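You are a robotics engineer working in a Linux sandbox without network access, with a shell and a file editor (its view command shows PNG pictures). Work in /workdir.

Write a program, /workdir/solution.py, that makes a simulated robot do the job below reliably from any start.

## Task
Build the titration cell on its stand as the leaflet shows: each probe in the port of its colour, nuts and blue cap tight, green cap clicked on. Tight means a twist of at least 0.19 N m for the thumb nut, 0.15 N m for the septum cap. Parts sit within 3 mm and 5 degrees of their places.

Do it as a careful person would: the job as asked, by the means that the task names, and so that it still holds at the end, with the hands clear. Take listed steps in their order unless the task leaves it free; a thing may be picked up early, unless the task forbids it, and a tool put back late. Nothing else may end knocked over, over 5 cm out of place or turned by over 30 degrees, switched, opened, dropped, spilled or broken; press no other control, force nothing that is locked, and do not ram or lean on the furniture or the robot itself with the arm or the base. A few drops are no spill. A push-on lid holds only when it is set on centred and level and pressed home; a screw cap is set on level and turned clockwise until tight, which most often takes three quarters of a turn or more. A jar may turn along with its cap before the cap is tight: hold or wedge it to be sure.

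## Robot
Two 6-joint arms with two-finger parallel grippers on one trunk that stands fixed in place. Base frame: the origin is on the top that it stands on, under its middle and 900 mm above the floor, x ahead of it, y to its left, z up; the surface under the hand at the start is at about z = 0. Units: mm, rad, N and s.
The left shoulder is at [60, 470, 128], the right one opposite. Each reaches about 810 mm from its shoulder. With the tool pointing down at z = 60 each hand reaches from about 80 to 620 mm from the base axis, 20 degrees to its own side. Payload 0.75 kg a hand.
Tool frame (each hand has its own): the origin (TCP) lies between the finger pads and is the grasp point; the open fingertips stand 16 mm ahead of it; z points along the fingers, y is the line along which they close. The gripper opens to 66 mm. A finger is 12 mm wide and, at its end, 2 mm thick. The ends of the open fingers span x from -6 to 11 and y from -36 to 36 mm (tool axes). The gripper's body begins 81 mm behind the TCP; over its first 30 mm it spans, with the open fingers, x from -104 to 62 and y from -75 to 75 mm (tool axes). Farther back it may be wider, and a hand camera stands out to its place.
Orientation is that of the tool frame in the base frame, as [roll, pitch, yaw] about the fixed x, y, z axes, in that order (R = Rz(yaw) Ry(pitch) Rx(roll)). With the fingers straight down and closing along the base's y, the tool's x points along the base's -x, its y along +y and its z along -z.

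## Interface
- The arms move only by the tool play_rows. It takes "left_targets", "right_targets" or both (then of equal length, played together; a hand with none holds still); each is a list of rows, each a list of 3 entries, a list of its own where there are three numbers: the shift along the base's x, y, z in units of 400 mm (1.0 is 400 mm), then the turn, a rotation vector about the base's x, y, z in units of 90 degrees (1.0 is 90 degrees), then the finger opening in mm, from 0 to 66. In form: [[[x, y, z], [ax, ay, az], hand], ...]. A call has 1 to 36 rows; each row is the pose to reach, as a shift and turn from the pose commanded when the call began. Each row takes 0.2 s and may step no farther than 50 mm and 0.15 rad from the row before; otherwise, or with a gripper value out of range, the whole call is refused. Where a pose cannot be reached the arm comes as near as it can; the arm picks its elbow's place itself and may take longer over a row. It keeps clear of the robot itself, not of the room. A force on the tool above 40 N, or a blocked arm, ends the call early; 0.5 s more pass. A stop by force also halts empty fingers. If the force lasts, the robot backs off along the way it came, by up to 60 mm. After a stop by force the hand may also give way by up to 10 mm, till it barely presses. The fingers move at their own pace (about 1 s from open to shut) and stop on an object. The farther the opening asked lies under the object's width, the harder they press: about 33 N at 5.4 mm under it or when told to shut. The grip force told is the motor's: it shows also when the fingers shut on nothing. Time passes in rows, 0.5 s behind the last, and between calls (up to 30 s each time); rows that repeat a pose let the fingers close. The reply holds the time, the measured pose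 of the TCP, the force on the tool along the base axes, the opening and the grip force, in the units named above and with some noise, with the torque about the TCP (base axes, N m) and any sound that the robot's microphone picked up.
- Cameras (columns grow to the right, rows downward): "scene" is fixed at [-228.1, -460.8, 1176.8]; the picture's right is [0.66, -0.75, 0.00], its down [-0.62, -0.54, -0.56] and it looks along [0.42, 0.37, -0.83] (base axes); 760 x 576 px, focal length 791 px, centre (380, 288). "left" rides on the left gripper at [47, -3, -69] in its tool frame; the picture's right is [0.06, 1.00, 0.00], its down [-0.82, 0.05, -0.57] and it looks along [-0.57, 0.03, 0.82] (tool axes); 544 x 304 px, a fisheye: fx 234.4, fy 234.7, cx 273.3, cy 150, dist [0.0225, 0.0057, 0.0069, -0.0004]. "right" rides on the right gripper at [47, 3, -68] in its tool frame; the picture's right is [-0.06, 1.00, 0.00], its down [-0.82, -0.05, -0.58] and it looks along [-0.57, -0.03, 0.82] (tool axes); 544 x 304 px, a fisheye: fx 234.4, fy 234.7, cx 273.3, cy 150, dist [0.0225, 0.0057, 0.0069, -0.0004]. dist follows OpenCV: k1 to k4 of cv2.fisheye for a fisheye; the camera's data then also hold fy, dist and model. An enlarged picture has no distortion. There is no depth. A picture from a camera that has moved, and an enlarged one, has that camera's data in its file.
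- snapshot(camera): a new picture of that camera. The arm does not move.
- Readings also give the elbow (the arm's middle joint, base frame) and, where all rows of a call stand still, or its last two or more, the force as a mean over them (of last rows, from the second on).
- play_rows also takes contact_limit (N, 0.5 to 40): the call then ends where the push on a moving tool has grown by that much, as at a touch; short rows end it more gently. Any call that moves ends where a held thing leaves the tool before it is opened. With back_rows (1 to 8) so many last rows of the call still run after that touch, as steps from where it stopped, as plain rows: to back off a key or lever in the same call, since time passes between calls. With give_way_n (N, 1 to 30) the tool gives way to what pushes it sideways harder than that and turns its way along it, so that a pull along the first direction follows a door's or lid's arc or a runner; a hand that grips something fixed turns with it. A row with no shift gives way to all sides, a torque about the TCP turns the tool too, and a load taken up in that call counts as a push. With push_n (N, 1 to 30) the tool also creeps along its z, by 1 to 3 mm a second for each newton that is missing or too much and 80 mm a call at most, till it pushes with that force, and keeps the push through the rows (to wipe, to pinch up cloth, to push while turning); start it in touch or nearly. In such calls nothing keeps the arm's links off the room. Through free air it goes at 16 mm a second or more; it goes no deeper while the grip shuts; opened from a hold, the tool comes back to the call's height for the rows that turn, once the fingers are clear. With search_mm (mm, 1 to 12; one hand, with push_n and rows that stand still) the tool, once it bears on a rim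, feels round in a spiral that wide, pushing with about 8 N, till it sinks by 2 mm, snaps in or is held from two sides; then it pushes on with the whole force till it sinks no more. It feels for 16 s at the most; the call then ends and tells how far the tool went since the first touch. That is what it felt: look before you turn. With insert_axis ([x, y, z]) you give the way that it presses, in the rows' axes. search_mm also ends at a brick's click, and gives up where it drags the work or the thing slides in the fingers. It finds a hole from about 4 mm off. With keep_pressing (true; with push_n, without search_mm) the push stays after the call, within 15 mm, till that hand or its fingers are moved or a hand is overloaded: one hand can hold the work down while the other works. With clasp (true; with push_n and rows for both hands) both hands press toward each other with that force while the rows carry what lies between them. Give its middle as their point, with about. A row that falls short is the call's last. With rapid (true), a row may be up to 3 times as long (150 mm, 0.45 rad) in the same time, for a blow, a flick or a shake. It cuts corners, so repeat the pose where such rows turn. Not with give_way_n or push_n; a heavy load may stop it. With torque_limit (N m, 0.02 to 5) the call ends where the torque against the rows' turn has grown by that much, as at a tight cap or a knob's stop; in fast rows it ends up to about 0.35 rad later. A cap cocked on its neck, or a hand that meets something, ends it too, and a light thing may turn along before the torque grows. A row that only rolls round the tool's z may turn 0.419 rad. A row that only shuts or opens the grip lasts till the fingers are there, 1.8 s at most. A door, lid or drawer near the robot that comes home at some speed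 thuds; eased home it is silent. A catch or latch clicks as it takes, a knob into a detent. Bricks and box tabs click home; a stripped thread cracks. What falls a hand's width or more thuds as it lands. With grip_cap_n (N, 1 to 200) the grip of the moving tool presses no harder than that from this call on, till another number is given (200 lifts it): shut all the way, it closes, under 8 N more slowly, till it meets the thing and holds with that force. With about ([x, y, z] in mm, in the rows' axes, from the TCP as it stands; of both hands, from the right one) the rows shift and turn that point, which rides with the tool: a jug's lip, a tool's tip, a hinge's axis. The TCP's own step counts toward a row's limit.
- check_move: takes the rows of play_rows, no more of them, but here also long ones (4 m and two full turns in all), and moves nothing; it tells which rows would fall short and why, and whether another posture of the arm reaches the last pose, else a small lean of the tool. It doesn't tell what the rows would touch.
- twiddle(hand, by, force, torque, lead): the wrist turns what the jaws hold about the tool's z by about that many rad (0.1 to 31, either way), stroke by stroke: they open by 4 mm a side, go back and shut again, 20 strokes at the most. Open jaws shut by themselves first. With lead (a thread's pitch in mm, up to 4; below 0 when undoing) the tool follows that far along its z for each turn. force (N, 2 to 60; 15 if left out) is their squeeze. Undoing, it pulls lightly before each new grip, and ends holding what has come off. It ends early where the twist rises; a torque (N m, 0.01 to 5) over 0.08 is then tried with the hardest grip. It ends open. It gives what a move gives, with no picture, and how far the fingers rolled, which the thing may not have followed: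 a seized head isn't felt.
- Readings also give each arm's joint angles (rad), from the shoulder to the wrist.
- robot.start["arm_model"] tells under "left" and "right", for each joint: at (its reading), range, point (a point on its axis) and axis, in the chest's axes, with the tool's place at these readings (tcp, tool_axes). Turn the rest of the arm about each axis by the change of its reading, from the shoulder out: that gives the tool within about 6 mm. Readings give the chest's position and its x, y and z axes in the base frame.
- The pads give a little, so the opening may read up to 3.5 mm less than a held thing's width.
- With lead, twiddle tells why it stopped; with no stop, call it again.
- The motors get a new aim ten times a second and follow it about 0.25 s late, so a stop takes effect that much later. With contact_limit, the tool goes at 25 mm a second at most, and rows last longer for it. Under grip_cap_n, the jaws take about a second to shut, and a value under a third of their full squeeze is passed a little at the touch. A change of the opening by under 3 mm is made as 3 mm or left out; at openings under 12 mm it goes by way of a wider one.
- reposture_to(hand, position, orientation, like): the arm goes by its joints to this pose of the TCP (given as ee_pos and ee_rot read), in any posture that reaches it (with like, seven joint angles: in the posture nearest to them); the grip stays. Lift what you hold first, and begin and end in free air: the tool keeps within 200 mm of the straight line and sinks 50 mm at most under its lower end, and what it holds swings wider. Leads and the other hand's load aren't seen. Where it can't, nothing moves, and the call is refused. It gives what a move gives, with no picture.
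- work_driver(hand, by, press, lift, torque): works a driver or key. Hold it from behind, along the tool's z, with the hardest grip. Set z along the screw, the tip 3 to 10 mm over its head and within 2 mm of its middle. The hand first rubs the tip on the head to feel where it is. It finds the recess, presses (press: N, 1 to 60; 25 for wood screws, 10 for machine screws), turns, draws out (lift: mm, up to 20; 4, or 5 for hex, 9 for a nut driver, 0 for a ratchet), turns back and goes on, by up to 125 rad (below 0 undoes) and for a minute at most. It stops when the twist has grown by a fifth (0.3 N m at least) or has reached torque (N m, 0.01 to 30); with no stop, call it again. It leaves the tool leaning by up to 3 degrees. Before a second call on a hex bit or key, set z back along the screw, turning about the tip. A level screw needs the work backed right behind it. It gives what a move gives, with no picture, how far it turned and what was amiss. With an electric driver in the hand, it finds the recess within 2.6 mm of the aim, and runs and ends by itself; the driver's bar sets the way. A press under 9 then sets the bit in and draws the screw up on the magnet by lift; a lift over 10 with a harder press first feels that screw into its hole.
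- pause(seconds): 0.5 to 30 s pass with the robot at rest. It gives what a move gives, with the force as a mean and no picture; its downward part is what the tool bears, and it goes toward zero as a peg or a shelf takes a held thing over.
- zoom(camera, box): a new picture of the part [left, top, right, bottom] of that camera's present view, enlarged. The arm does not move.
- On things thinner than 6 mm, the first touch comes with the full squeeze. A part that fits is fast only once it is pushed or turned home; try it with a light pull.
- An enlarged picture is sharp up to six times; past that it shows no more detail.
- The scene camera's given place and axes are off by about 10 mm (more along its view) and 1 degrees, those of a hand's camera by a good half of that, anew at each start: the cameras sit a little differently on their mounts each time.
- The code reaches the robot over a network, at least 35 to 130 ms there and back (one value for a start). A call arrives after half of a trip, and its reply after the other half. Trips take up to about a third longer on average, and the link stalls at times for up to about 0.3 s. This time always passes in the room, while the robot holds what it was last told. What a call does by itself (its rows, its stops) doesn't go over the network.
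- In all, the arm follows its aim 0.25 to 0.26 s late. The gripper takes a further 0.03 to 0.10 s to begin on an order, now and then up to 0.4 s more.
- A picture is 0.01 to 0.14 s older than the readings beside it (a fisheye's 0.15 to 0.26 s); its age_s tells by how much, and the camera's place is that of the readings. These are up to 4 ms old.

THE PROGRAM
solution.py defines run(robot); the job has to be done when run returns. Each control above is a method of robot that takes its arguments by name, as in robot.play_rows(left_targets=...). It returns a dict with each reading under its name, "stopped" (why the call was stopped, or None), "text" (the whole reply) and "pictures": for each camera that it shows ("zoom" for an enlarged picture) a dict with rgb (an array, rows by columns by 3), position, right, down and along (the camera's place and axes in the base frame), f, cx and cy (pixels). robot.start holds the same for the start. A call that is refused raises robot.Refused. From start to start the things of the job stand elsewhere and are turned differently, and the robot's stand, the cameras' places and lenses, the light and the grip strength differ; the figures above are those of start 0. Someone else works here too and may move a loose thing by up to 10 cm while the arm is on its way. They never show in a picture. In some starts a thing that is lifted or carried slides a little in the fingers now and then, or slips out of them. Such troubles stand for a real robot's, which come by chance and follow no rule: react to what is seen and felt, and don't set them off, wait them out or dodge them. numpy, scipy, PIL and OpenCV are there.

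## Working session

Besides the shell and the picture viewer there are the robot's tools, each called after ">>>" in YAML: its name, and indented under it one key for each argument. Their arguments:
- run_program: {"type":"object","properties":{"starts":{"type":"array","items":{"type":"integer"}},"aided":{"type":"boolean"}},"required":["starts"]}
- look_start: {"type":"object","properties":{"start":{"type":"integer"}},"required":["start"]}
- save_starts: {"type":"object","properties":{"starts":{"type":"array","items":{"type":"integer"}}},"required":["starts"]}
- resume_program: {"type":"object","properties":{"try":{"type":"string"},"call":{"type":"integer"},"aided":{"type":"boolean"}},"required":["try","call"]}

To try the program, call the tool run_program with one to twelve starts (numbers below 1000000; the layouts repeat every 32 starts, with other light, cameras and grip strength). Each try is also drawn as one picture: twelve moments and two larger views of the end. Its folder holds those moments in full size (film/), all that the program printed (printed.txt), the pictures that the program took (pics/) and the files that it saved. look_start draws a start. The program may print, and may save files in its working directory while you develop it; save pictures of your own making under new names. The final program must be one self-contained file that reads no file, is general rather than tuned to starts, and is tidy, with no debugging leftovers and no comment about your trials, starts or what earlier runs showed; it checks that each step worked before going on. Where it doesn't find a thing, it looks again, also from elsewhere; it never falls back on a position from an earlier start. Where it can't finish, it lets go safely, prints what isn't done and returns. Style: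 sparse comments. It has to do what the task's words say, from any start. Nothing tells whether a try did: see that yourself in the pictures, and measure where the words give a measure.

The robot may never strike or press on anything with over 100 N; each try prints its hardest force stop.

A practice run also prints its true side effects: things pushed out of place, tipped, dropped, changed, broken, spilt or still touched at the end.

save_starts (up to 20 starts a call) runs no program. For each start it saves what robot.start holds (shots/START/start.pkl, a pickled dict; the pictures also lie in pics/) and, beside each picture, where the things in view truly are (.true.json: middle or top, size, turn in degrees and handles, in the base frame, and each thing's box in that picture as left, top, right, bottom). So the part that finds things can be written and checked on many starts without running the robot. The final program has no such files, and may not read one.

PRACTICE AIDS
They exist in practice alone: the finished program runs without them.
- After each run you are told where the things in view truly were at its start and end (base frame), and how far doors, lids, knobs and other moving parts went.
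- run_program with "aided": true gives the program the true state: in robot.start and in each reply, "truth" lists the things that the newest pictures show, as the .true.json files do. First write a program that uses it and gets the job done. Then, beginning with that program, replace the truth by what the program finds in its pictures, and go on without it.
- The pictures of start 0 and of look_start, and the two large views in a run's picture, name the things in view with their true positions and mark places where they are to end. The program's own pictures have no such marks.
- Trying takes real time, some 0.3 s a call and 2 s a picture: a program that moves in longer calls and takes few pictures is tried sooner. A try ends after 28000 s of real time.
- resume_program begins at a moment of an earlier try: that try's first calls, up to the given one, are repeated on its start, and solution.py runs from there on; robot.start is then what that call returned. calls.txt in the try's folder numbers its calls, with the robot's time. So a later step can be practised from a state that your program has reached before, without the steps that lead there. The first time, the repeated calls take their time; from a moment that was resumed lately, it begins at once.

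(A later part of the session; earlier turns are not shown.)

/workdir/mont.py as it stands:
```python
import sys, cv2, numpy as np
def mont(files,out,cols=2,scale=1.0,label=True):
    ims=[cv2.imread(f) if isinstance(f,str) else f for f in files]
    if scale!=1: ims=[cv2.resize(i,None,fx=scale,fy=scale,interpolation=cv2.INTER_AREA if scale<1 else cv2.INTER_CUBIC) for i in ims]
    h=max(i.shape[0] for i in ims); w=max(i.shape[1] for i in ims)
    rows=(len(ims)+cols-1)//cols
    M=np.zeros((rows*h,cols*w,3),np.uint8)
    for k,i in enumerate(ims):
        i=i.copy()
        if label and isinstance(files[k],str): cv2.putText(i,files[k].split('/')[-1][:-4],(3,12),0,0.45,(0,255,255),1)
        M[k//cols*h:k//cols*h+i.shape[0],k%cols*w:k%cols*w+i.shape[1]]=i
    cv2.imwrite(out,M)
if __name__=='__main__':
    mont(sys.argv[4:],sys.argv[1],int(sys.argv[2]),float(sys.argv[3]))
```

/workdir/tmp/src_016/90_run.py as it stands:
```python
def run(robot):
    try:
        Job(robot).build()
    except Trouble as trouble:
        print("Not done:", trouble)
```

```bash
cd /workdir && cat src/50_job.py src/90_run.py
```

```text
# ---------------------------------------------------------------- looking

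Sight = namedtuple("Sight", "seen missed")
WIDE = [100, 0, 444, 150]
TILES = [[x, y, x + 380, y + 288] for x, y in ((90, 30), (330, 130), (60, 200), (290, 288))]
# Views of the table from a hand: radius, bearing, height, tilt and roll.
OUTLOOKS = [(280, 10, 315, 0, 40), (450, -5, 340, 30, 0), (320, -35, 315, 0, -70),
            (450, -40, 340, 30, 0), (450, -72, 340, 25, 0), (300, -70, 315, 0, 70)]
PARKED = 240, 60, 315


def outlook(side, radius, bearing, z, tilt=0, roll=0):
    return posture(side, radius, bearing * DEG * SIDES[side], z, tilt * DEG, roll * DEG * SIDES[side])


def box_of(thing, T=None, grow=0.0):
    corners = thing.shape.corners
    return carry(thing.T if T is None else T, list(product(*zip(corners.min(0) - grow, corners.max(0) + grow))))


def cells_around(place):
    return np.array([(place[0] + x, place[1] + y, 0) for x in (-45, 45) for y in (-45, 45)])


class Lookout:
    """Takes pictures and moves the arms through free air."""

    def __init__(self, robot):
        self.robot, self.world = robot, World()
        self.arms = {side: Arm(robot, limb) for side, limb in self.world.limbs.items()}
        self.lenses, self.chance = robot.start["pictures"], np.random.default_rng(0)

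    def look(self, source, box=None):
        """Takes a picture and tells which known things it shows, or fails to show, in their places."""
        world = self.world
        if box is None:
            world.take_in(source, self.robot.snapshot(camera=source)["pictures"][source])
        else:
            world.take_in(source, self.robot.zoom(camera=source, box=box)["pictures"]["zoom"])
        if source in self.arms and not self.arms[source].held:
            world.see_fingers()
        matches = world.track_all().items()
        return Sight({thing for thing, match in matches if match.seen},
                     {thing for thing, match in matches if match.missed})

    def look_at(self, source, *points):
        lens, scene = self.lenses[source], source == "scene"
        points = carry(inv((self.world.scene if scene else self.world.limbs[source].mount).T), np.vstack(points))
        angle = np.arccos(unit(points)[:, 2:])
        uv = unit(points[:, :2]) * (np.tan(angle) if scene else angle) * lens["f"] + (lens["cx"], lens["cy"])
        bounds = np.array([(0, 0), (760, 576)] if scene else [(80, 0), (464, 220)])
        half = np.clip(np.ptp(uv, axis=0) / 2 + 8, 50, np.ptp(bounds, axis=0) / 2)
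        middle = np.clip((uv.min(0) + uv.max(0)) / 2, bounds[0] + half, bounds[1] - half)
        return self.look(source, [int(v) for v in (*(middle - half), *(middle + half))])

    def travel(self, arm, goal, opening=None):
        """Goes to a posture, once the other arm is out of the way."""
        for other in self.arms.values():
            if other is not arm:
                self.park(other)
        self.go(arm, goal, opening or arm.opening)

    def go(self, arm, goal, opening):
        arm.withdraw()
        other = next(other.limb for other in self.arms.values() if other is not arm)
        room, load = Room(self.world, arm.side, {arm.held: None}, other.bodies() + [(finger_shapes(66), other.T)]), None
        if arm.held:
            load = with_margin(carry(arm.held.local, arm.held.shape.surface(8)))
        way = room.route(arm.limb.angles, goal, max(opening, arm.limb.width), load)
        arm.opening = opening
        arm.go(*way)

    def park(self, arm):
        goal = outlook(arm.side, *PARKED)
        if joint_travel(arm.limb.angles, goal) > 100:
            self.go(arm, goal, arm.opening)

    def survey(self):
        """Finds all things and, from seeing them with each hand, the errors of the arms."""
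        world = self.world
        for side, arm in self.arms.items():
            arm.shift(EZ * (315 - arm.limb.T[2, 3]), step=30)
            arm.go(outlook(side, 280, -20, 315), outlook(side, *PARKED))
        for box in [None] + TILES:
            self.look("scene", box)
            if box is None:
                world.find_leaflet()
            world.discover_all()
        for side, arm in self.arms.items():
            for view in OUTLOOKS:
                arm.go(outlook(side, *view))
                self.look(side, WIDE)
                world.discover_all()
            arm.go(outlook(side, *PARKED))
        self.look("scene")
        world.leaflet_score -= .1
        world.find_leaflet()
        world.discover_all()
        views = self.views(TABLE.mean(0))
        while not all(thing.known for thing in world.things) and next(views, None):
            world.discover_all()

    def check_table(self):
        """Notices things that someone has moved."""
        for thing in self.look("scene").missed:
            if thing.parent is GROUND and thing not in self.look_at("scene", box_of(thing, grow=110)).seen:
                self.world.discover(thing, cells_around(thing.middle))

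    def views(self, place):
        """Takes one picture after another, first of the surroundings of a place and then of all."""
        yield self.look_at("scene", place + circle(170, 0, n=8))
        for side in sorted(SIDES, key=lambda side: reach(side, place)):
            arm = self.arms[side]
            goals = [outlook(side, *view + self.chance.uniform(-1, 1, 5) * (20, 4, 15, 6, 50)) for view in OUTLOOKS]
            for goal in sorted(filter(arm.limb.allows, goals), key=lambda q: norm(chain(side, q)[-1, :3, 3] - place)):
                with suppress(Trouble):
                    self.travel(arm, goal)
                    yield self.look(side, WIDE)
            self.park(arm)
            for box in TILES:
                yield self.look("scene", box)

    def find(self, thing):
        """Searches for a thing that is not where it was."""
        self.world.declare(thing, False)
        for _ in self.views(thing.middle):
            if self.world.recover(thing) or thing.kind not in SLOTS and self.world.discover(thing):
                return
        raise Trouble(f"the {thing.kind} cannot be found")

    def sight(self, arm, thing):
        """Looks at a thing with the hand's camera; it, or what it stands on, may have been moved meanwhile."""
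        tips = carry(arm.limb.tool.T, [(0, y * (arm.limb.width / 2 + 14), z) for y in (-1, 1) for z in (TIP, -10)])
        for grow in (8, 25, 40):
            sight = self.look_at(arm.side, box_of(thing, grow=grow), tips)
            if thing in sight.seen or thing.kind == "glass" and thing.fitted:
                return
            suspect = thing if self.world.marker(thing.base) in sight.seen else thing.base
            suspect.unsettle()
        self.find(suspect)
        raise Trouble(f"the {thing.kind} was not where it had been")

    def locate_stand(self, arm):
        """Measures anew where the stand is, with the scene camera and a hand's."""
        stand = self.world["stand"]
        marker = self.world.marker(stand)
        for _ in range(3):
            sights = [self.look_at(source, box_of(stand, grow=30)) for source in ("scene", arm.side)]
            if any(marker in sight.seen for sight in sights):
                return
            stand.unsettle()
        self.find(stand)


# ---------------------------------------------------------------- handling parts

class Hands(Lookout):
    def settle(self, arm, part, goal, within, any_yaw=False):
        """Steers part, a pose in the tool frame, till it is sideways within so many mm of the goal."""
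        for _ in range(4):
            arm.steer(part, goal, any_yaw=any_yaw)
            miss = pose_miss(arm.limb.tool.T @ part, goal)
            if norm(miss[3:5]) < within and abs(miss[5]) < 1.6:
                return
        if norm(miss[3:]) > 8:
            raise Trouble("the hand does not get to its place")

    def approach(self, arm, thing, plan):
        """Brings the open fingers round a thing."""
        def above():
            room = room_for(self.world, arm.side, thing, thing.parent)
            return room.some_stance([thing.T @ grip], hold.opening, hold.lift).above

        hold, grip = plan.hold, plan.grip
        self.travel(arm, above(), hold.opening)
        self.sight(arm, thing)
        if joint_travel(arm.limb.angles, above()) > 45:
            raise Trouble(f"the {thing.kind} was not where it had been")
        arm.exit = EZ, (thing.T @ grip)[:3, 3] + EZ * hold.lift
        hover = min(thing.shape.height - hold.tips, 24) + 9
        arm.steer(inv(grip), pose(EZ * hover) @ thing.T, any_yaw=False, step=14)
        self.sight(arm, thing)
        self.settle(arm, inv(grip), thing.T, 1.0)

    def pick(self, arm, thing, plan):
        self.approach(arm, thing, plan)
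        if not arm.pinch(plan.hold):
            thing.unsettle()
            raise Trouble(f"the fingers missed the {thing.kind}")
        if thing.parent is GROUND:
            thing.origin = thing.T
        thing.attach(arm.limb.tool)
        if plan.hold.leans[1:]:
            thing.loosen(spread(4, 12 * (thing.shape.turn > 0), 2, 1))
        thing.loosen(spread(2.5, 2, 1, 1) if plan.hold.wall else spread(1, 3 * (thing.shape.turn > 0), .8, .5))
        arm.held, arm.held_width = thing, arm.limb.width

    def watch(self, arm, seat, source):
        """Measures where the held part sits in the fingers and where its seat is."""
        thing, base = arm.held, seat.parent.base
        thing.loosen(spread(.3, .2, .2, .2))
        for grow in (0, 12, 24):
            grow += 20 * (source == "scene")
            sight = self.look_at(source, box_of(thing, grow=grow + 6), box_of(thing, seat.T, grow + 22))
            astray = base and self.world.marker(base) in sight.missed
            if not astray and (source == "scene" or thing not in sight.missed):
                return
            (base if astray else thing).unsettle()
        if astray:
            self.locate_stand(arm)

    def insert(self, arm, seat, hold):
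        """Carries the held part to its seat and gets it past the mouth."""
        def goal(height):
            return pose(EZ * height) @ seat.parent.T @ local

        def lower(*heights, **more):
            arm.steer(thing.local, *map(goal, heights), any_yaw=any_yaw, **more)

        def entered():
            note("entered", seat.offset(thing)[2])
            return not seat.mouth or thing.snapped or seat.offset(thing)[2] < seat.inside

        thing = arm.held
        any_yaw, options = not (seat.keyed or seat.glass), seat.options(inv(thing.local))
        arm.withdraw()
        self.check_table()
        for _ in range(3):
            stance = room_for(self.world, arm.side, thing, seat.parent).some_stance(
                [seat.parent.T @ local @ inv(thing.local) for local in options], hold.width + hold.release, seat.column)
            local, before = options[stance.index], seat.T[:3, 3]
            self.travel(arm, stance.above)
            self.watch(arm, seat, arm.side)
            if norm(seat.T[:3, 3] - before) < 12 and norm((thing.T - seat.T)[:2, 3]) < 20:
                break
        if seat.parent is not GROUND:
            thing.haunts[seat.parent] = local
        arm.exit = EZ, arm.limb.tool.T[:3, 3]
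        if seat.column > seat.mouth + 50:
            lower(seat.column - 5, 85 if seat.glass else seat.mouth + 28, step=16)
            self.watch(arm, seat, arm.side)
        for _ in range(3):
            lower(seat.mouth + 9)
            self.watch(arm, seat, "scene")
            self.watch(arm, seat, arm.side)
            self.settle(arm, thing.local, goal(seat.mouth + 3.5), .6, any_yaw)
            with suppress(Stopped):
                lower(max(seat.mouth - 7, -1), step=4, touch=True)
            if entered():
                return
            arm.press(arm.limb.angles, seat.push)
            if entered():
                return
            arm.feel_for_hole(8)
            if entered():
                return
            arm.shift(EZ * 10)
            thing.loosen(spread(2, 1 - any_yaw, 1, 1))
            seat.parent.base.loosen(spread(0, .5, 1, 0))
        raise Trouble(f"the {thing.kind} does not go in")

    def place(self, arm, seat, hold):
        """Sets the held part into its seat, presses it home and lets go of it."""
        thing = arm.held
        if not seat.guides(thing):
            self.insert(arm, seat, hold)
        if seat.offset(thing)[2] > seat.slack + 1:
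            with suppress(Stopped):
                arm.shift(-EZ * seat.offset(thing)[2], step=5, touch=True, contact_limit=20)
        start = arm.limb.angles
        for newtons in (seat.push, 32) if thing.kind == "green cap" else (seat.push,):
            if newtons and not thing.snapped:
                arm.press(start, newtons)
        height = seat.offset(thing)[2]
        note("seated", height)
        arm.relax()
        arm.held = None
        thing.attach(seat.parent)
        arm.set_opening(hold.width + hold.release)
        if seat.parent is GROUND:
            thing.reset(GROUND, pose((*thing.T[:2, 3], seat.T[2, 3]), EZ * yaw_of(thing.T)),
                        spread(.5, 4 * (thing.shape.turn > 0), 2, .5))
        else:
            high = height / 2 * (height > seat.slack)
            thing.reset(seat.parent, pose((*seat.local[:2, 3], seat.local[2, 3] + high), EZ * yaw_of(thing.local)),
                        spread(.8, 3 * (thing.shape.turn > 0), seat.play, 1 + high))
        if seat.glass:
            seat.glass.loosen(spread(0, 0, .8, 0))

    def inspect(self, arm, thing):
        """Looks how a part sits that has been let go. Glass hardly shows, nor does what lies in it."""
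        arm.withdraw()
        for _ in range(3):
            sights = [self.look_at(source, box_of(thing, grow=30)) for source in (arm.side, "scene")]
            note("ended", [(thing in s.seen, thing in s.missed) for s in sights], log(inv(self.seat.local) @ thing.local) * (57, 57, 57, 1, 1, 1))
            if any(thing in sight.seen for sight in sights) or thing.kind in ("glass", "cross"):
                return
            thing.loosen(spread(2, 0, 1.5, 4))
        if all(thing in sight.missed for sight in sights):
            self.find(thing)

    def put_away(self, arm, hold):
        """Sets the held part down in its slot of the rack, or on a free spot of the table."""
        thing, rack = arm.held, self.world["rack"]
        if thing.kind in SLOTS:
            slot = SLOTS[thing.kind]
            seats = [Seat(thing.kind, rack, pose(slot), RACK_TOP - slot[2], hold.lift)] * 2
        else:
            spots = sorted(free_spots(self.world, thing, []),
                           key=lambda spot: max(reach(arm.side, spot[0]), 450) - 2 * min(spot[1], 70))
            seats = [Seat(thing.kind, GROUND, T, column=hold.lift, push=0)
                     for T in [thing.origin] + [pose(place) for place, _ in spots[:300:10]]]
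        for seat in seats:
            if arm.held:
                with suppress(Trouble):
                    self.place(arm, seat, hold)

    def transfer(self, thing, seat, plan):
        """Takes a thing to a seat; if that fails, it is put away again."""
        arm = self.arms[plan.side]
        try:
            self.pick(arm, thing, plan)
            self.place(arm, seat, plan.hold)
        except (Trouble, self.robot.Refused) as trouble:
            note("trouble", trouble)
            if arm.held:
                self.put_away(arm, plan.hold)
            raise
        if thing.fitted and not seat.thread:
            self.inspect(arm, thing)

    def turn(self, thing, thread, turns, easy=0.0):
        """Screws a nut or cap down by so many turns or till it is tight. Returns whether it is."""
        if not thing.fitted:
            raise Trouble(f"the {thing.kind} has come off")
        plan = plan_turn(self.world, thing)
        arm = self.arms[plan.side]
        if arm.exit is None or norm(pose_miss(arm.limb.tool.T, thing.T @ plan.grip)[3:]) > 2.5 \
                or angle_between(arm.limb.tool.T[:3, 2], -thing.T[:3, 2]) > 2 * DEG:
            self.approach(arm, thing, plan)
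        try:
            went, tight = arm.screw(plan.hold, thread, turns * 2 * np.pi, easy * 2 * np.pi)
        except Trouble:
            arm.set_opening(plan.hold.opening)
            arm.withdraw()
            raise
        note("turned", went / 2 / np.pi, tight)
        thing.local = thing.local @ pose(-EZ * thread.pitch * went / (2 * np.pi))
        thing.loosen(spread(0, 0, 0, .8))
        thing.base.loosen(spread(0, 3, 2, 0))
        arm.withdraw()
        self.locate_stand(arm)
        return tight

    def pull(self, drag):
        """Draws the stand over the table by one of its rods."""
        def foot():
            return pose(carry(stand.T, drag.rod))

        stand = self.world["stand"]
        shift, plan = plan_pull(self.world, drag.rod, drag.shift) or (None, None)
        if not plan:
            raise Trouble("there is no room to pull the stand")
        arm, before = self.arms[plan.side], foot()
        stance = Room(self.world, arm.side).some_stance([foot() @ plan.grip], ROD.opening, ROD.lift, slant=True)
        self.travel(arm, stance.above, ROD.opening)
        self.locate_stand(arm)
        if norm(foot() - before) > 12:
            raise Trouble("the stand was not where it had been")
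        arm.exit = -arm.limb.tool.T[:3, 2], arm.limb.tool.T[:3, 3]
        arm.steer(np.eye(4), backed(foot() @ plan.grip, 25, True), any_yaw=False)
        self.look_at(arm.side, box_of(stand))
        self.settle(arm, np.eye(4), foot() @ plan.grip, 1.5)
        if not arm.pinch(ROD):
            raise Trouble("the fingers missed the rod")
        start = arm.limb.tool.T[:3, 3]
        with suppress(Stopped):
            arm.haul(pulled(arm.side, foot(), shift) @ plan.grip)
        shift = (arm.limb.tool.T[:3, 3] - start) * (1, 1, 0)
        stand.reset(GROUND, trail(stand.T, drag.rod, shift, 200), spread(.15, 12, 14, .2))
        arm.relax()
        arm.set_opening(ROD.opening)
        arm.exit = -arm.limb.tool.T[:3, 2], backed(arm.limb.tool.T, ROD.lift, True)[:3, 3]
        arm.withdraw()
        self.locate_stand(arm)


# ---------------------------------------------------------------- the job

class Job(Hands):
    def __init__(self, robot):
        super().__init__(robot)
        self.seats = seats(self.world)
        self.todo = list(self.seats)

    def persist(self, step, tries):
        """Repeats a step till it tells that it is done."""
        reason = "a step has failed again and again"
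        for _ in range(tries):
            try:
                if step():
                    return
            except (Trouble, self.robot.Refused) as trouble:
                note("trouble", trouble)
                reason = trouble
                if any(arm.held for arm in self.arms.values()):
                    break
        raise Trouble(reason)

    def need(self, *things):
        for thing in things:
            if not thing.known:
                self.find(thing)

    def arrange(self, upright):
        """Brings the stand to where the arms can work on it."""
        def step():
            self.need(stand, world["rack"])
            drag = plan_drag(world, [world[kind] for kind in SLOTS], upright)
            if not drag:
                return True
            note("DRAG", drag.rod, drag.shift, [t.kind for t in drag.blocking], stand.T[:3, 3], yaw_of(stand.T) / DEG)
            for thing in drag.blocking:
                move = plan_relay(world, thing, drag.swept[0][:3, 3], avoid=[(stand.shape, T) for T in drag.swept])
                if not move:
                    raise Trouble(f"the {thing.kind} cannot be cleared out of the stand's way")
                self.transfer(thing, *move)
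            self.pull(drag)

        world, stand = self.world, self.world["stand"]
        self.persist(step, 16)

    def fit(self, seat):
        """Brings a part to its seat and takes it again, twice at most, if it does not sit right.
        A nut or cap is screwed down, short of tight."""
        def step():
            self.need(seat.parent.base, thing.base, thing)
            if not thing.fitted:
                stop, plan = plan_move(self.world, thing, seat, plans)
                plans.append(plan)
                self.transfer(thing, stop, plan)
            elif not seat.has(thing):
                hold = plans[-1].hold
                retakes.append(plans[-1]._replace(hold=replace(hold, spare=hold.release + 1)))
                self.transfer(thing, seat, retakes[-1])
            if seat.thread and seat.has(thing):
                self.turn(thing, seat.thread, seat.thread.turns - .6, seat.thread.turns - 1.2)
            nearly = thing.fitted and seat.offset(thing)[2] < seat.slack + 2 and thing.kind != "green cap"
            return seat.has(thing) or nearly and len(retakes) > 1

        thing = min((t for t in self.world.things if t.kind == seat.kind and not t.fitted),
                    key=lambda t: (not t.known, norm(t.middle - seat.T[:3, 3])))
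        plans, retakes = [], []
        self.persist(step, 10)
        return thing

    def fasten(self, last, thread):
        """Tightens all of a kind in turn, once the last is on, so that the head stays level."""
        others = [thing for thing in self.world.things if thing.kind == last.kind and thing is not last]
        if all(thing.fitted for thing in others):
            for thing in [last] + others + [last] * bool(others):
                self.persist(lambda: self.turn(thing, thread, 2.5), 5)

    def build(self):
        self.survey()
        self.arrange(upright=True)
        self.work()

    def work(self):
        while self.todo:
            waiting = [seat for seat in self.todo if seat.kind in SLOTS]
            seat = self.todo[0]
            if seat in waiting:
                if len(waiting) == len(SLOTS):
                    self.arrange(upright=False)
                seat = plan_order(self.world, waiting)[0]
            thing = self.fit(seat)
            if seat.thread:
                self.fasten(thing, seat.thread)
            self.todo.remove(seat)

    def finish(self):
        """Takes the hands away, has a last look at the cell, and returns the seats that are not filled well."""
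        for arm in self.arms.values():
            with suppress(Trouble, self.robot.Refused):
                if arm.held:
                    arm.set_opening(arm.limb.width + 8)
                self.park(arm)
        if self.world["stand"].known:
            self.look_at("scene", box_of(self.world["stand"], grow=70))
        return [seat for seat in self.seats if seat in self.todo
                or not any(seat.has(thing) for thing in self.world.things if thing.kind == seat.kind)]
def run(robot):
    job = Job(robot)
    try:
        job.build()
    except (Trouble, robot.Refused) as trouble:
        print("Stopped:", trouble)
    left = job.finish()
    print("Not done: " + ", ".join(seat.kind for seat in left) if left else "The cell is built.")
```

```bash
cd /workdir && cat dev/log.py dev/build.py dev/p1.py dev/sm.sh dev/lg.sh dev/sub.py; ls dev runs
```

```text
# ---- development logging
import os, pickle, time, re, traceback
np.set_printoptions(suppress=True, precision=2, linewidth=200)
NAMES={'cell stirrer stand':'stand','centring ring':'centring ring','glass titration cell':'glass','stirring cross':'cross','seal ring':'seal ring','cell head':'head','rubber septum':'septum','drying tube':'drying tube','platinum electrode':'electrode','dosing tip':'dosing tip','drain tube':'drain tube','thumb nut':'nut','septum cap':'blue cap','vent cap':'green cap','probe holder':'rack'}
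class D: n=0; truth=[]; f=None; job=None; stop_after=None; resume=None; pic=0; rgb=None; ms=[]; t0=time.time(); calls=[]; focus=None; brief=[]
def note(*a):
    if D.f is None: D.f=open('log.txt','w')
    print('%3d'%D.n,*[('%.2f'%x if isinstance(x,float) else x) for x in a],file=D.f,flush=True)
def tru(th):
    c=[u for u in D.truth if NAMES[u['name']]==th.kind]
    if not c: return ''
    u=min(c,key=lambda u:norm(np.array(u['centre'])-th.middle))
    return 'true %s tilt%d z%s est-true %s'%(np.array(u['centre']),u['tilt'],u['foot_top_z'],(th.middle-u['centre']).round(1))
class Proxy:
    def __init__(s,r): s.r=r; s.start=r.start; s.Refused=r.Refused; D.truth=r.start.get('truth',[])
    def __getattr__(s,name):
        def f(**k):
            D.n+=1; rep=getattr(s.r,name)(**k)
            if rep.get('truth'):
                new=rep['truth']; names={u['name'] for u in new}; D.truth=new+[u for u in D.truth if u['name'] not in names]
            if name in('zoom','snapshot'):
                D.rgb=next(iter(rep['pictures'].values()))['rgb']; D.box=k.get('box')
            else:
                side=k.get('hand') or ('left' if 'left_targets' in k else 'right'); rows=k.get(side+'_targets',[])
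                extra=[l for l in rep['text'].split('\n') if not re.match(r'(t|left_.*|right_.*|chest.*|stopped):|\w+ joints allow',l)]
                note('   .',name[:4],side[0],len(rows),'t%.0f'%rep['t'],'p',np.array(rep[side+'_ee_pos']),'F',np.array(rep[side+'_ft_force']),'Mz',rep[side+'_moment'][2],'q%.2f'%rep[side+'_joint angles'][6],'w',rep[side+'_width'],rep[side+'_grasp_force'],rep['stopped'] or '',' | '.join(extra)[:400])
            D.calls.append((name,k,{a:b for a,b in rep.items() if a!='pictures'}))
            return rep
        return f
def wrap_(cls,name,before=None,after=None):
    old=getattr(cls,name)
    def new(self,*a,**k):
        if before: before(self,*a,**k)
        r=old(self,*a,**k)
        if after: after(self,r,*a,**k)
        return r
    setattr(cls,name,new)
def _tracked(W,ms):
    img=np.ascontiguousarray(D.rgb[...,::-1])
    for m in list(ms.values())+D.ms:
        if m.count<12 or not hasattr(m,'fits') or len(m.fits)!=len(m.points): continue
        for u,f in zip(m.picture.project(m.T,m.points,m.normals)[0],m.fits):
            if (abs(u)<5000).all(): cv2.circle(img,tuple(int(x) for x in np.round(u*16)),10,(0,255,0) if f>.5 else (255,0,255),-1,cv2.LINE_AA,4)
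    os.makedirs('ov',exist_ok=True); cv2.putText(img,str(D.n),(3,14),0,.5,(0,0,255),2); cv2.imwrite('ov/%03d.jpg'%D.n,img)
    note('   #',W.source[0],'f%d'%W.picture.f,*['fing%d/%d'%(m.score*100,m.surprise) for m in D.ms],*['%s%d/%d%s'%(t.kind[:4],m.score*100,m.surprise,'' if m.seen else '!(%d)'%(m.shown*100)) for t,m in ms.items() if m.count>=12]); D.ms=[]
    th=D.focus
    if th is not None and th.known:
        s=tru(th)
        if isinstance(th.parent,Frame) and not isinstance(th.parent,Thing) and D.grip is not None: s+=' inhand %s'%(log(D.grip@th.local)*[57,57,57,1,1,1]).round(1)
        note('     ',th.kind,s, '| stand',tru(W['stand'])[-18:])
wrap_(World,'track_all',after=_tracked)
wrap_(World,'see_fingers',after=lambda W,m:D.ms.append(m))
wrap_(World,'discover',after=lambda W,r,th,*a,**k: r and note('found',th.kind,th.middle,tru(th)))
def _pick(J,arm,th,plan): D.focus,D.grip=th,plan.grip; note('PICK',th.kind,arm.side,'slope %d%s'%(plan.slope,'*'*(plan.hold.care<1)),th.middle.round())
wrap_(Hands,'approach',before=_pick)
wrap_(Hands,'place',before=lambda J,arm,seat,hold:note('PLACE',arm.held.kind,seat.T[:3,3]))
wrap_(Hands,'turn',before=lambda J,th,thread,*a:note('TURN',th.kind,*a))
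wrap_(Lookout,'find',before=lambda J,th:note('FIND',th.kind))
def _fit(J,seat):
    J.seat=seat
    note('STEP',seat.kind,'real %.0f cpu %.0f'%(time.time()-D.t0,time.process_time()))
    _save(J)
    if D.stop_after is not None and len(J.todo)<=D.stop_after: raise Trouble('dev stop')
def _save(J):
    pickle.dump(D.calls,open('calls.pkl','wb'))
    keep=J.robot,J.lenses,J.world.picture; J.robot=J.world.picture=None; J.lenses={k:{a:v[a] for a in('f','cx','cy')} for k,v in J.lenses.items()}
    for a in J.arms.values(): a.robot=None
    for t in J.world.things: t.shape=None
    import sys,io
    class P(pickle.Pickler):
        def persistent_id(s,o):
            if o is GROUND: return 'GROUND'
            if isinstance(o,type) and globals().get(o.__name__) is o: return o.__name__
    with open('ck_%03d.pkl'%D.n,'wb') as f: P(f).dump(J)
    for t in J.world.things: t.shape=SHAPES[t.kind]
    J.robot,J.lenses,J.world.picture=keep
    for a in J.arms.values(): a.robot=J.robot
wrap_(Job,'fit',before=_fit)
wrap_(Job,'arrange',before=lambda J,upright:_save(J))
wrap_(Arm,'haul',before=lambda a,g:note('HAUL',pose_miss(a.limb.tool.T,g)[3:],tru(D.W['stand'])),after=lambda a,r,g:note('HAULED',pose_miss(a.limb.tool.T,g)[3:],tru(D.W['stand'])))
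wrap_(Hands,'pull',before=lambda J,d:setattr(D,'W',J.world))
_oldfit=Job.fit
def _skipfit(J,seat):
    try: return _oldfit(J,seat)
    except Trouble as t:
        note('SKIPPED',seat.kind,t)
        if not getattr(D,'skip',0) or any(a.held for a in J.arms.values()) or 'dev stop' in str(t) or seat.thread: raise
Job.fit=_skipfit
def load_job(path,robot):
    class U(pickle.Unpickler):
        def persistent_load(s,i): return globals()[i]
    J=U(open(path,'rb')).load(); J.robot=robot; J.world.source=None
    for a in J.arms.values(): a.robot=robot
    for t in J.world.things: t.shape=SHAPES[t.kind]
    J.seats=seats(J.world); J.todo=[next(n for n in J.seats if n.kind==s.kind and norm(n.nominal[:2,3]-vars(s).get('local',vars(s).get('nominal'))[:2,3])<1) for s in J.todo]
    return J
_run=run
def run(robot):
    robot=Proxy(robot)
    try:
        if D.resume:
            D.n=int(D.resume.split('_')[-1][:-4]); J=load_job(D.resume,robot)
            try:
                if len(J.todo)==len(J.seats): J.arrange(upright=True)
                J.work()
            except Trouble as t: print('Stopped:',t)
            print('left',[s.kind for s in J.finish()])
        else: _run(robot)
    except Exception: note(traceback.format_exc()); print(traceback.format_exc()[-600:])
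    print('calls',D.n,'cpu %.0f real %.0f'%(time.process_time(),time.time()-D.t0),*D.brief)
    pickle.dump(D.calls,open('calls.pkl','wb'))
"""usage: build.py [extra dev files or python statements...]   (none: the clean program)"""
import sys,glob
parts=[open(f).read().strip('\n') for f in sorted(glob.glob('/workdir/src/[0-9]*.py'))]+[open('/workdir/dev/'+f).read() if f.endswith('.py') else f for f in sys.argv[1:]]
open('/workdir/solution.py','w').write('\n\n\n'.join(parts)+'\n')
from lib import *
WS=pickle.load(open('worlds.pkl','rb'))
def make(s):
    W=World(); W.leaflet=WS[s]['leaflet']
    for kind,T in WS[s]['things']:
        t=next(t for t in W.things if t.kind==kind and not t.known); t.reset(GROUND,T,0.); t.known=True
    for k in SLOTS: W[k].attach(W['rack'])
    for h,l in W.limbs.items(): l.read(outlook(h,*PARKED))
    return W
def dry(W,routes=False,ims=[],hitch=200):
    txt=[]; done=set()
    def name(plan): return '%s%d%s'%(plan.side[0],plan.slope,'*' if plan.hold.care<1 else '')
    def do(th,seat,plan):
        side,grip,hold=plan.side,plan.grip,plan.hold; R=Room(W,side); R2=Room(W,side,{th:None})
        st=R2.some_stance([th.T@grip],hold.opening,hold.lift); hi=st.above
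        opts=seat.options(grip); to=room_for(W,side,th,seat.parent).some_stance([seat.parent.T@t@grip for t in opts],hold.width+hold.release,seat.column)
        if abs(hi[3])>1: txt[-1]+='~%.1f'%hi[3]
        if routes:
            try:
                a=R.route(outlook(side,*PARKED),hi,hold.opening)
                b=R2.route(hi,to.above,hold.width,with_margin(carry(inv(grip),th.shape.surface(8))))
            except Trouble: txt[-1]+='/NOWAY'
        th.reset(seat.parent,opts[to.index],0.)
    S=seats(W); stand=W['stand']
    def arrange(upright):
        for k in range(6):
            try: d=plan_drag(W,[W[k] for k in SLOTS],upright)
            except Trouble: txt.append('NODRAG!!!'); ims.append(top_view(W,.3)); return
            if not d: return
            avoid=[(stand.shape,T) for T in d.swept]
            if not k: ims.append(top_view(W,.3,avoid[:2]))
            for th in d.blocking:
                r=plan_relay(W,th,d.swept[0][:3,3],avoid=avoid)
                if r: txt.append('[%s:%s'%(th.kind[:4],name(r[1]))); do(th,*r)
                else: txt.append('[%s!!!'%th.kind)
            p=plan_pull(W,d.rod,d.shift)
            if not p: txt.append('PULL!!!'); return
            txt.append('DRAG%s%s'%(p[0][:2].astype(int),name(p[1])))
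            stand.reset(GROUND,trail(stand.T,d.rod,p[0],hitch),0.)
    arrange(True)
    while S:
        seat=S[0]
        if seat.kind in SLOTS:
            waiting=[s for s in S if s.kind in SLOTS]
            if len(waiting)==4: arrange(False); order=plan_order(W,waiting)
            seat=order.pop(0)
        S.remove(seat); kind=seat.kind
        c=[t for t in W.things if t.kind==kind and t.known and t not in done]
        if not c: continue
        th=min(c,key=lambda t:norm(t.middle-seat.T[:3,3])); done.add(th)
        for k in range(4):
            try: to,plan=plan_move(W,th,seat)
            except Trouble: txt.append(kind[:4].upper()+'!!!'); th.reset(seat.parent,seat.local,0.); break
            txt.append('%s:%s'%(kind[:4],name(plan)) if to is seat else '('+name(plan)); do(th,to,plan)
            if to is seat: break
        if seat.thread:
            try: txt[-1]+='@'+plan_turn(W,th).side[0]
            except Trouble: txt[-1]+='@!!!'
    return ' '.join(txt)
if __name__=='__main__':
    ims=[]
    for s in (list(map(int,sys.argv[1:])) or range(20)):
        t0=time.time(); W=make(s); print(s,[round(norm((W['stand'].T[:3,3]-shoulder(h))[:2])) for h in SIDES],dry(W,True,ims),'%.1fs'%(time.time()-t0),flush=True)
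    if ims: mont(ims,'../tmp/a%s.png'%sys.argv[1],4)
#!/bin/bash
# usage: sm.sh RUN...   short summary
for r in "$@"; do echo "== $r: $(tr '\n' ' ' < /workdir/runs/$r/printed.txt | cut -c1-300)"; grep -E 'DRAG|trouble|SKIP|FIND|entered|seated|ended|turned|heard|PICK|Error' /workdir/runs/$r/log.txt | python3 -c "
import sys,re
out=[];last=''
for l in sys.stdin:
    l=re.sub(r'\s+',' ',l).strip(); n,l=l.split(' ',1)
    if l==last: continue
    last=l
    if l.startswith('PICK'): m=re.match(r'PICK (.*) (l|r)\w+ slope (\S+)',l); out.append('\n %s %s %s%s'%(n,m[1],m[2],m[3]))
    elif l.startswith('entered'): out.append('e%.0f'%float(l.split()[1]))
    elif l.startswith('seated'): out.append('s%.1f'%float(l.split()[1]))
    elif l.startswith('ended'):
        f=re.findall(r'\((\w)\w+, (\w)\w+\)',l); v=[float(x) for x in l[l.rindex('[')+1:-1].split()]
        out.append('<%s t%.1f a%.1f z%.1f>'%(''.join('+' if a=='T' else '-' if b=='T' else '.' for a,b in f),(v[0]**2+v[1]**2)**.5,(v[3]**2+v[4]**2)**.5,v[5]))
    elif 'heard' in l: out.append('HEARD:'+l.split('heard: ')[1][:12])
    elif l.startswith('turned'): out.append('T'+l[7:13])
    else: out.append('[%s %s]'%(n,l[:90]))
print(' '.join(out).replace(' \n',';').replace('\n',';'))
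"; done
#!/bin/bash
# usage: lg.sh RUN FROM TO [width]
awk -v a=$2 -v b=$3 '$1+0>=a && $1+0<=b && $1 ~ /^[0-9]+$/' /workdir/runs/$1/log.txt | sed -e 's/left joints allow.*//; s/right joints allow.*//; s/  */ /g; s/\[ /[/g; s/ \]/]/g' | cut -c1-${4:-210}
def sub(f,a,b):
    f='/workdir/'+f; s=open(f).read(); assert s.count(a)==1,(f,a[:60],s.count(a)); open(f,'w').write(s.replace(a,b))
dev:
a5.py
a6.py
base0.py
build.py
c1.pkl
c1.py
c2.py
c3.pkl
c3.py
cl.py
coll.pkl
coll.py
d1.py
d2.py
d3.py
d4.py
d4pose.py
dims.py
e1.py
e2.py
e3.py
e4.py
e5.py
e6.py
e7.py
e8.py
f1.py
g1.py
g2.py
g3.py
g4.pkl
g4.py
g5.py
g6.py
guard.pkl
k1.py
lay.py
lay2.py
lg.sh
lib.py
log.py
m0.py
m1.py
m2.py
m3.py
p1.py
p2.py
p3.py
p4.py
rp.py
scenecams.pkl
slides.py
sm.sh
stack.py
sub.py
t1.py
t10.py
t2.py
t3.py
t4.py
t5.py
t6.py
t7.py
t8.py
t9.py
torq.py
v1.py
v2.py
vis0.py
worlds.pkl
worlds.py
x1.pkl
x1.py
x2.py
x3.py
x4.py
y1.py
y2.py

runs:
002_start0
003_start2
004_start2
005_start1
005_start10
005_start6
005_start7
006_start14
006_start18
006_start5
006_start6
007_start10
007_start9
008_start0
008_start1
008_start10
008_start12
008_start15
008_start16
008_start17
008_start2
008_start3
008_start4
008_start7
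008_start8
009_start1
009_start18
009_start8
009_start9
010_start1
010_start8
010_start9
011_start1
011_start12
011_start8
012_start1
012_start12
012_start3
012_start8
013_start8
014_start8
015_start8
016_start10
016_start12
016_start16
016_start8
017_start10
018_start14
018_start16
018_start17
018_start19
018_start2
018_start8
019_start17
020_start17
021_start17
022_start14
022_start17
022_start19
022_start8
023_start8
024_start8
```

```bash
cd /workdir && cat dev/g5.py dev/lib.py dev/rp.py dev/worlds.py | head -150
```

```text
from lib import *
import rp
S=pickle.load(open('g4.pkl','rb'))
def blockers(r):
    return [(finger_shapes(round(r['widths'][s])),T,.5) for s,T in r['tool'].items()]+[(HAND,T,8) for s,T in r['tool'].items() if s!=r['src']]+[(SHAPES[k],T,-.5) for k,T in r['things'] if k not in('centring ring',)]
def near(ro,ri,z,g=1): return Shape([lathe([(ro,z-2),(ro,z-1)],bore=ri)],[rim(ro,z,GLASS*g)]+([rim(ri,z,GLASS*g,out=(-1,0))] if 0 else []))
def both(ro,ri,z,g=1): return Shape([drum(5,0,1,.1)],[rim(ro,z,GLASS*g),rim(ri,z,GLASS*g,out=(-1,0))])
def outer(ro,z,g=1): return Shape([drum(5,0,1,.1)],[rim(ro,z,GLASS*g)])
ims=[]
for r in S:
    if r['src']=='scene' or r['state']!=sys.argv[1] or r['glass'][2,3]>330: continue
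    rgb=rp.picture(r['file'])['rgb']; pic=Picture(rp.picture(r['file']),r['balance']); cov=np.diag(spread(.3 if r['state']!='H' else 2,0,2,.6)**2)
    s='%s %d %4d'%(r['run'],r['n'],r['glass'][2,3]); ms=[]
    for sh in(SHAPES['glass'],both(47.2,44.2,81.3,1.5),outer(47.2,81.3,1.5))+((GLASS_FLOOR,) if r['state']=='F' else ()):
        m=Match(pic,sh,r['glass'],cov,blockers(r)); ms.append(m)
        top=lambda T:carry(r['cam']@T,[0,0,81*(sh is not GLASS_FLOOR)])
        s+=' | %2d/%2d %s'%(m.score*100,m.shown*100,(top(m.T)-(top(r['glass']) if r['state']!='F' else top(r['stand']@pose(EZ*38)))).round(1))
    if r['state']=='F':
        T={u['name'][:6]:np.array(u['centre']) for u in r['truth']}
        if 'glass ' in T and 'cell s' in T: s+=' true %s'%(T['glass ']-T['cell s'])[:2]
    if ms[2].count>12 and ms[2].shown>.2: print(s); ims.append(overlay(rgb,ms[2:3],crop=ms[2],size=310))
mont(ims[:36],'/workdir/tmp/m.png',6)
import glob,pickle,sys,json,time,os
sys.path.insert(0,'/workdir')
from mont import mont
for _f in sorted(glob.glob('/workdir/src/[0-8]*.py')): exec(compile(open(_f).read(),_f,'exec'))
np.set_printoptions(suppress=True, precision=2, linewidth=170)
NAMES={'cell stirrer stand':'stand','centring ring':'centring ring','glass titration cell':'glass','stirring cross':'cross','seal ring':'seal ring','cell head':'head','rubber septum':'septum','drying tube':'drying tube','platinum electrode':'electrode','dosing tip':'dosing tip','drain tube':'drain tube','thumb nut':'nut','septum cap':'blue cap','vent cap':'green cap','probe holder':'rack'}
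def true_pose(t):
    T=pose([*t['centre'][:2],t['centre'][2]-t['size'][2]/2 if t['tilt'] else t['foot_top_z'][0]],EZ*t['yaw']*DEG)
    if t['name']=='cell head': T=T@pose([0,-11.5,0])
    return T
def dec(rec):
    d=dict(rec); d['rgb']=cv2.imdecode(rec['png'],1)[...,::-1].copy(); return d
def overlay(rgb,ms,k=1,crop=None,size=360):
    img=np.ascontiguousarray(rgb[...,::-1]); o=np.zeros(2)
    if crop is not None:
        uv=crop.picture.project(crop.T,crop.points,crop.normals)[0]; c=(uv.min(0)+uv.max(0))/2; h=np.ptp(uv,axis=0).max()*.62+4
        k=size/2/h; o=c-h
        img=cv2.warpAffine(img,np.array([[k,0,-k*o[0]],[0,k,-k*o[1]]]),(size,size),flags=cv2.INTER_CUBIC)
    elif k!=1: img=cv2.warpAffine(img,np.array([[k,0,0],[0,k,0.]]),(int(img.shape[1]*k),int(img.shape[0]*k)),flags=cv2.INTER_CUBIC)
    for m in ms:
        if m.count<12 or not hasattr(m,'fits') or len(m.fits)!=len(m.points): continue
        uv=m.picture.project(m.T,m.points,m.normals)[0]
        for u,f in zip((uv-o)*k,m.fits):
            if (abs(u)<5000).all(): cv2.circle(img,tuple(int(x) for x in np.round(u*16)),12,(0,255,0) if f>.5 else (255,0,255),-1,cv2.LINE_AA,4)
    return img
def myq(h,q): return np.array(q)[[0,1,3,4,5,6]]*SIGNS[h]
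def rec_q(r):
    T=np.eye(4); T[:3,:3]=r['R']; T[:3,3]=r['p']; return follow(r['hand'],myq(r['hand'],r['q']),T)
def wire(img,W,shape,T,col=(0,255,255),k=1):
    back=inv(W.camera.T)@T
    for s in shape.solids:
        P=carry(back,s.corners)
        if P[:,2].min()<5: continue
        h=cv2.convexHull((W.picture.pixel(P)*k*16).clip(-1e6,1e6).astype(np.int32)); cv2.polylines(img,[h],True,col,1,cv2.LINE_AA,4)
    return img
def draw_world(W,rgb,ms=(),k=1):
    img=overlay(rgb,ms,k)
    for sh,T in W.fixtures(): wire(img,W,sh,T,k=k)
    for l in W.limbs.values():
        if l.side==W.source: continue
        for sh,T in l.bodies()+[(finger_shapes(round(l.width)),l.tool.T)]: wire(img,W,sh,T,(255,200,0),k=k)
    return img
def errors(W,truth):
    out={}
    for t in W.things:
        c=[true_pose(u) for u in truth if NAMES[u['name']]==t.kind]
        if not c: continue
        if not t.known: out.setdefault(t.kind,[]).append(None); continue
        T=min(c,key=lambda T:norm(T[:3,3]-t.T[:3,3])); y=0
        if t.shape.turn: y=((yaw_of(t.T)-yaw_of(T)+t.shape.turn/2)%t.shape.turn-t.shape.turn/2)/DEG
        out.setdefault(t.kind,[]).append(np.r_[t.T[:3,3]-T[:3,3],y])
    return out
def top_view(W,k=.33,extra=()):
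    img=np.full((int(1000*k),int(1500*k),3),235,np.uint8)
    px=lambda P:np.c_[(750-P[:,1])*k,(900-P[:,0])*k]
    for sh,T in W.fixtures()+[(t.shape,t.T) for t in sorted(W.things,key=lambda t:-t.shape.radius) if t.known]+list(extra):
        for s in (sh.solids[:1] if sh is MAST else sh.solids):
            c=(120,120,120) if s.colour is None else tuple(float(v) for v in np.clip(130+unit(s.colour)[::-1]*130,0,255))
            cv2.polylines(img,[cv2.convexHull((px(carry(T,s.corners))*16).astype(np.int32))],True,c,1,cv2.LINE_AA,4)
    for h in SIDES:
        for r in (480,600): cv2.circle(img,tuple(int(v) for v in px(shoulder(h)[None])[0]),int(r*k),(200,170,170),1,cv2.LINE_AA)
    return img
"""Offline replay of a run folder with its own solution.py, from a checkpoint."""
import pickle,json,glob,os,sys,cv2,numpy as np,tempfile,types
sys.path.insert(0,'/workdir')
from mont import mont
class End(BaseException): pass
def files(run):
    folder='/workdir/runs/'+run; calls=pickle.load(open(folder+'/calls.pkl','rb'))
    fs=sorted([f for f in glob.glob(folder+'/pics/*.png') if int(os.path.basename(f).split('_')[0])>0],key=lambda f:int(os.path.basename(f).split('_')[0]))
    idx=[n for n,c in enumerate(calls,1) if c[0] in('zoom','snapshot')]
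    assert len(fs)==len(idx),(len(fs),len(idx))
    return calls,dict(zip(idx,fs))
def picture(f):
    d=json.load(open(f[:-4]+'.json')); d['rgb']=cv2.imread(f)[...,::-1].copy(); return d
def replay(run,ck,hook,upto=10**9,patch=None):
    """hook(ns,job,n) is called before each call n+1, that is after call n has been digested."""
    folder='/workdir/runs/'+run; calls,pics=files(run); os.chdir(tempfile.mkdtemp())
    mod=types.ModuleType('solution'); sys.modules['solution']=mod; ns=mod.__dict__
    exec(compile(open(folder+'/solution.py').read(),'solution','exec'),ns); ns['_save']=lambda J:None
    if patch: patch(ns)
    D=ns['D']; D.n=ck; box={}
    class R:
        start={'truth':[]}; Refused=type('Refused',(Exception,),{})
        def __getattr__(s,name):
            def f(**k):
                n=D.n; hook(ns,box['J'],n-1)
                if n>min(upto,len(calls)): raise End
                c=calls[n-1]; assert c[0]==name,(n,name,c[0]); rep=dict(c[2])
                if n in pics: rep['pictures']={'zoom' if name=='zoom' else k['camera']:picture(pics[n])}
                return rep
            return f
    box['J']=ns['load_job']('%s/ck_%03d.pkl'%(folder,ck),ns['Proxy'](R()))
    try: box['J'].work()
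    except End: pass
    return ns,box['J']
"""True worlds of starts 0..19 -> worlds.pkl"""
from cl import *
from d4pose import rack_pose
out={}
for s in range(20):
    D=pickle.load(open(f'../shots/{s}/start.pkl','rb')); T={}
    for f in glob.glob(f'../shots/{s}/pics/*.true.json'):
        for u in json.load(open(f))['things']: T[(u['name'],tuple(u['centre']))]=u
    truth=list(T.values())
    try: truth=pickle.load(open(f'../runs/008_start{s}/log.pkl','rb'))['start']['truth']
    except Exception: pass
    W=World(); W.take_in('scene',D['pictures']['scene']); W.find_leaflet()
    c=[c for c in C if c['s']==s and c['tag']=='full']
    if c: W=world_of(c[0])[0]; W.leaflet=None; W.find_leaflet()
    if W.leaflet_score<.54 or abs(W.leaflet[1,3])>400: W.leaflet=pose([580,80,0],-EZ*np.pi/2)
    things=[(NAMES[u['name']],true_pose(u)) for u in truth]; R=rack_pose(truth)
    if R is not None and 'rack' not in dict(things): things.append(('rack',R))
    out[s]=dict(things=things,leaflet=W.leaflet); print(s,len(things),set(SHAPES)-set(dict(things)),round(W.leaflet_score,2),W.leaflet[:2,3])
pickle.dump(out,open('worlds.pkl','wb'))
```

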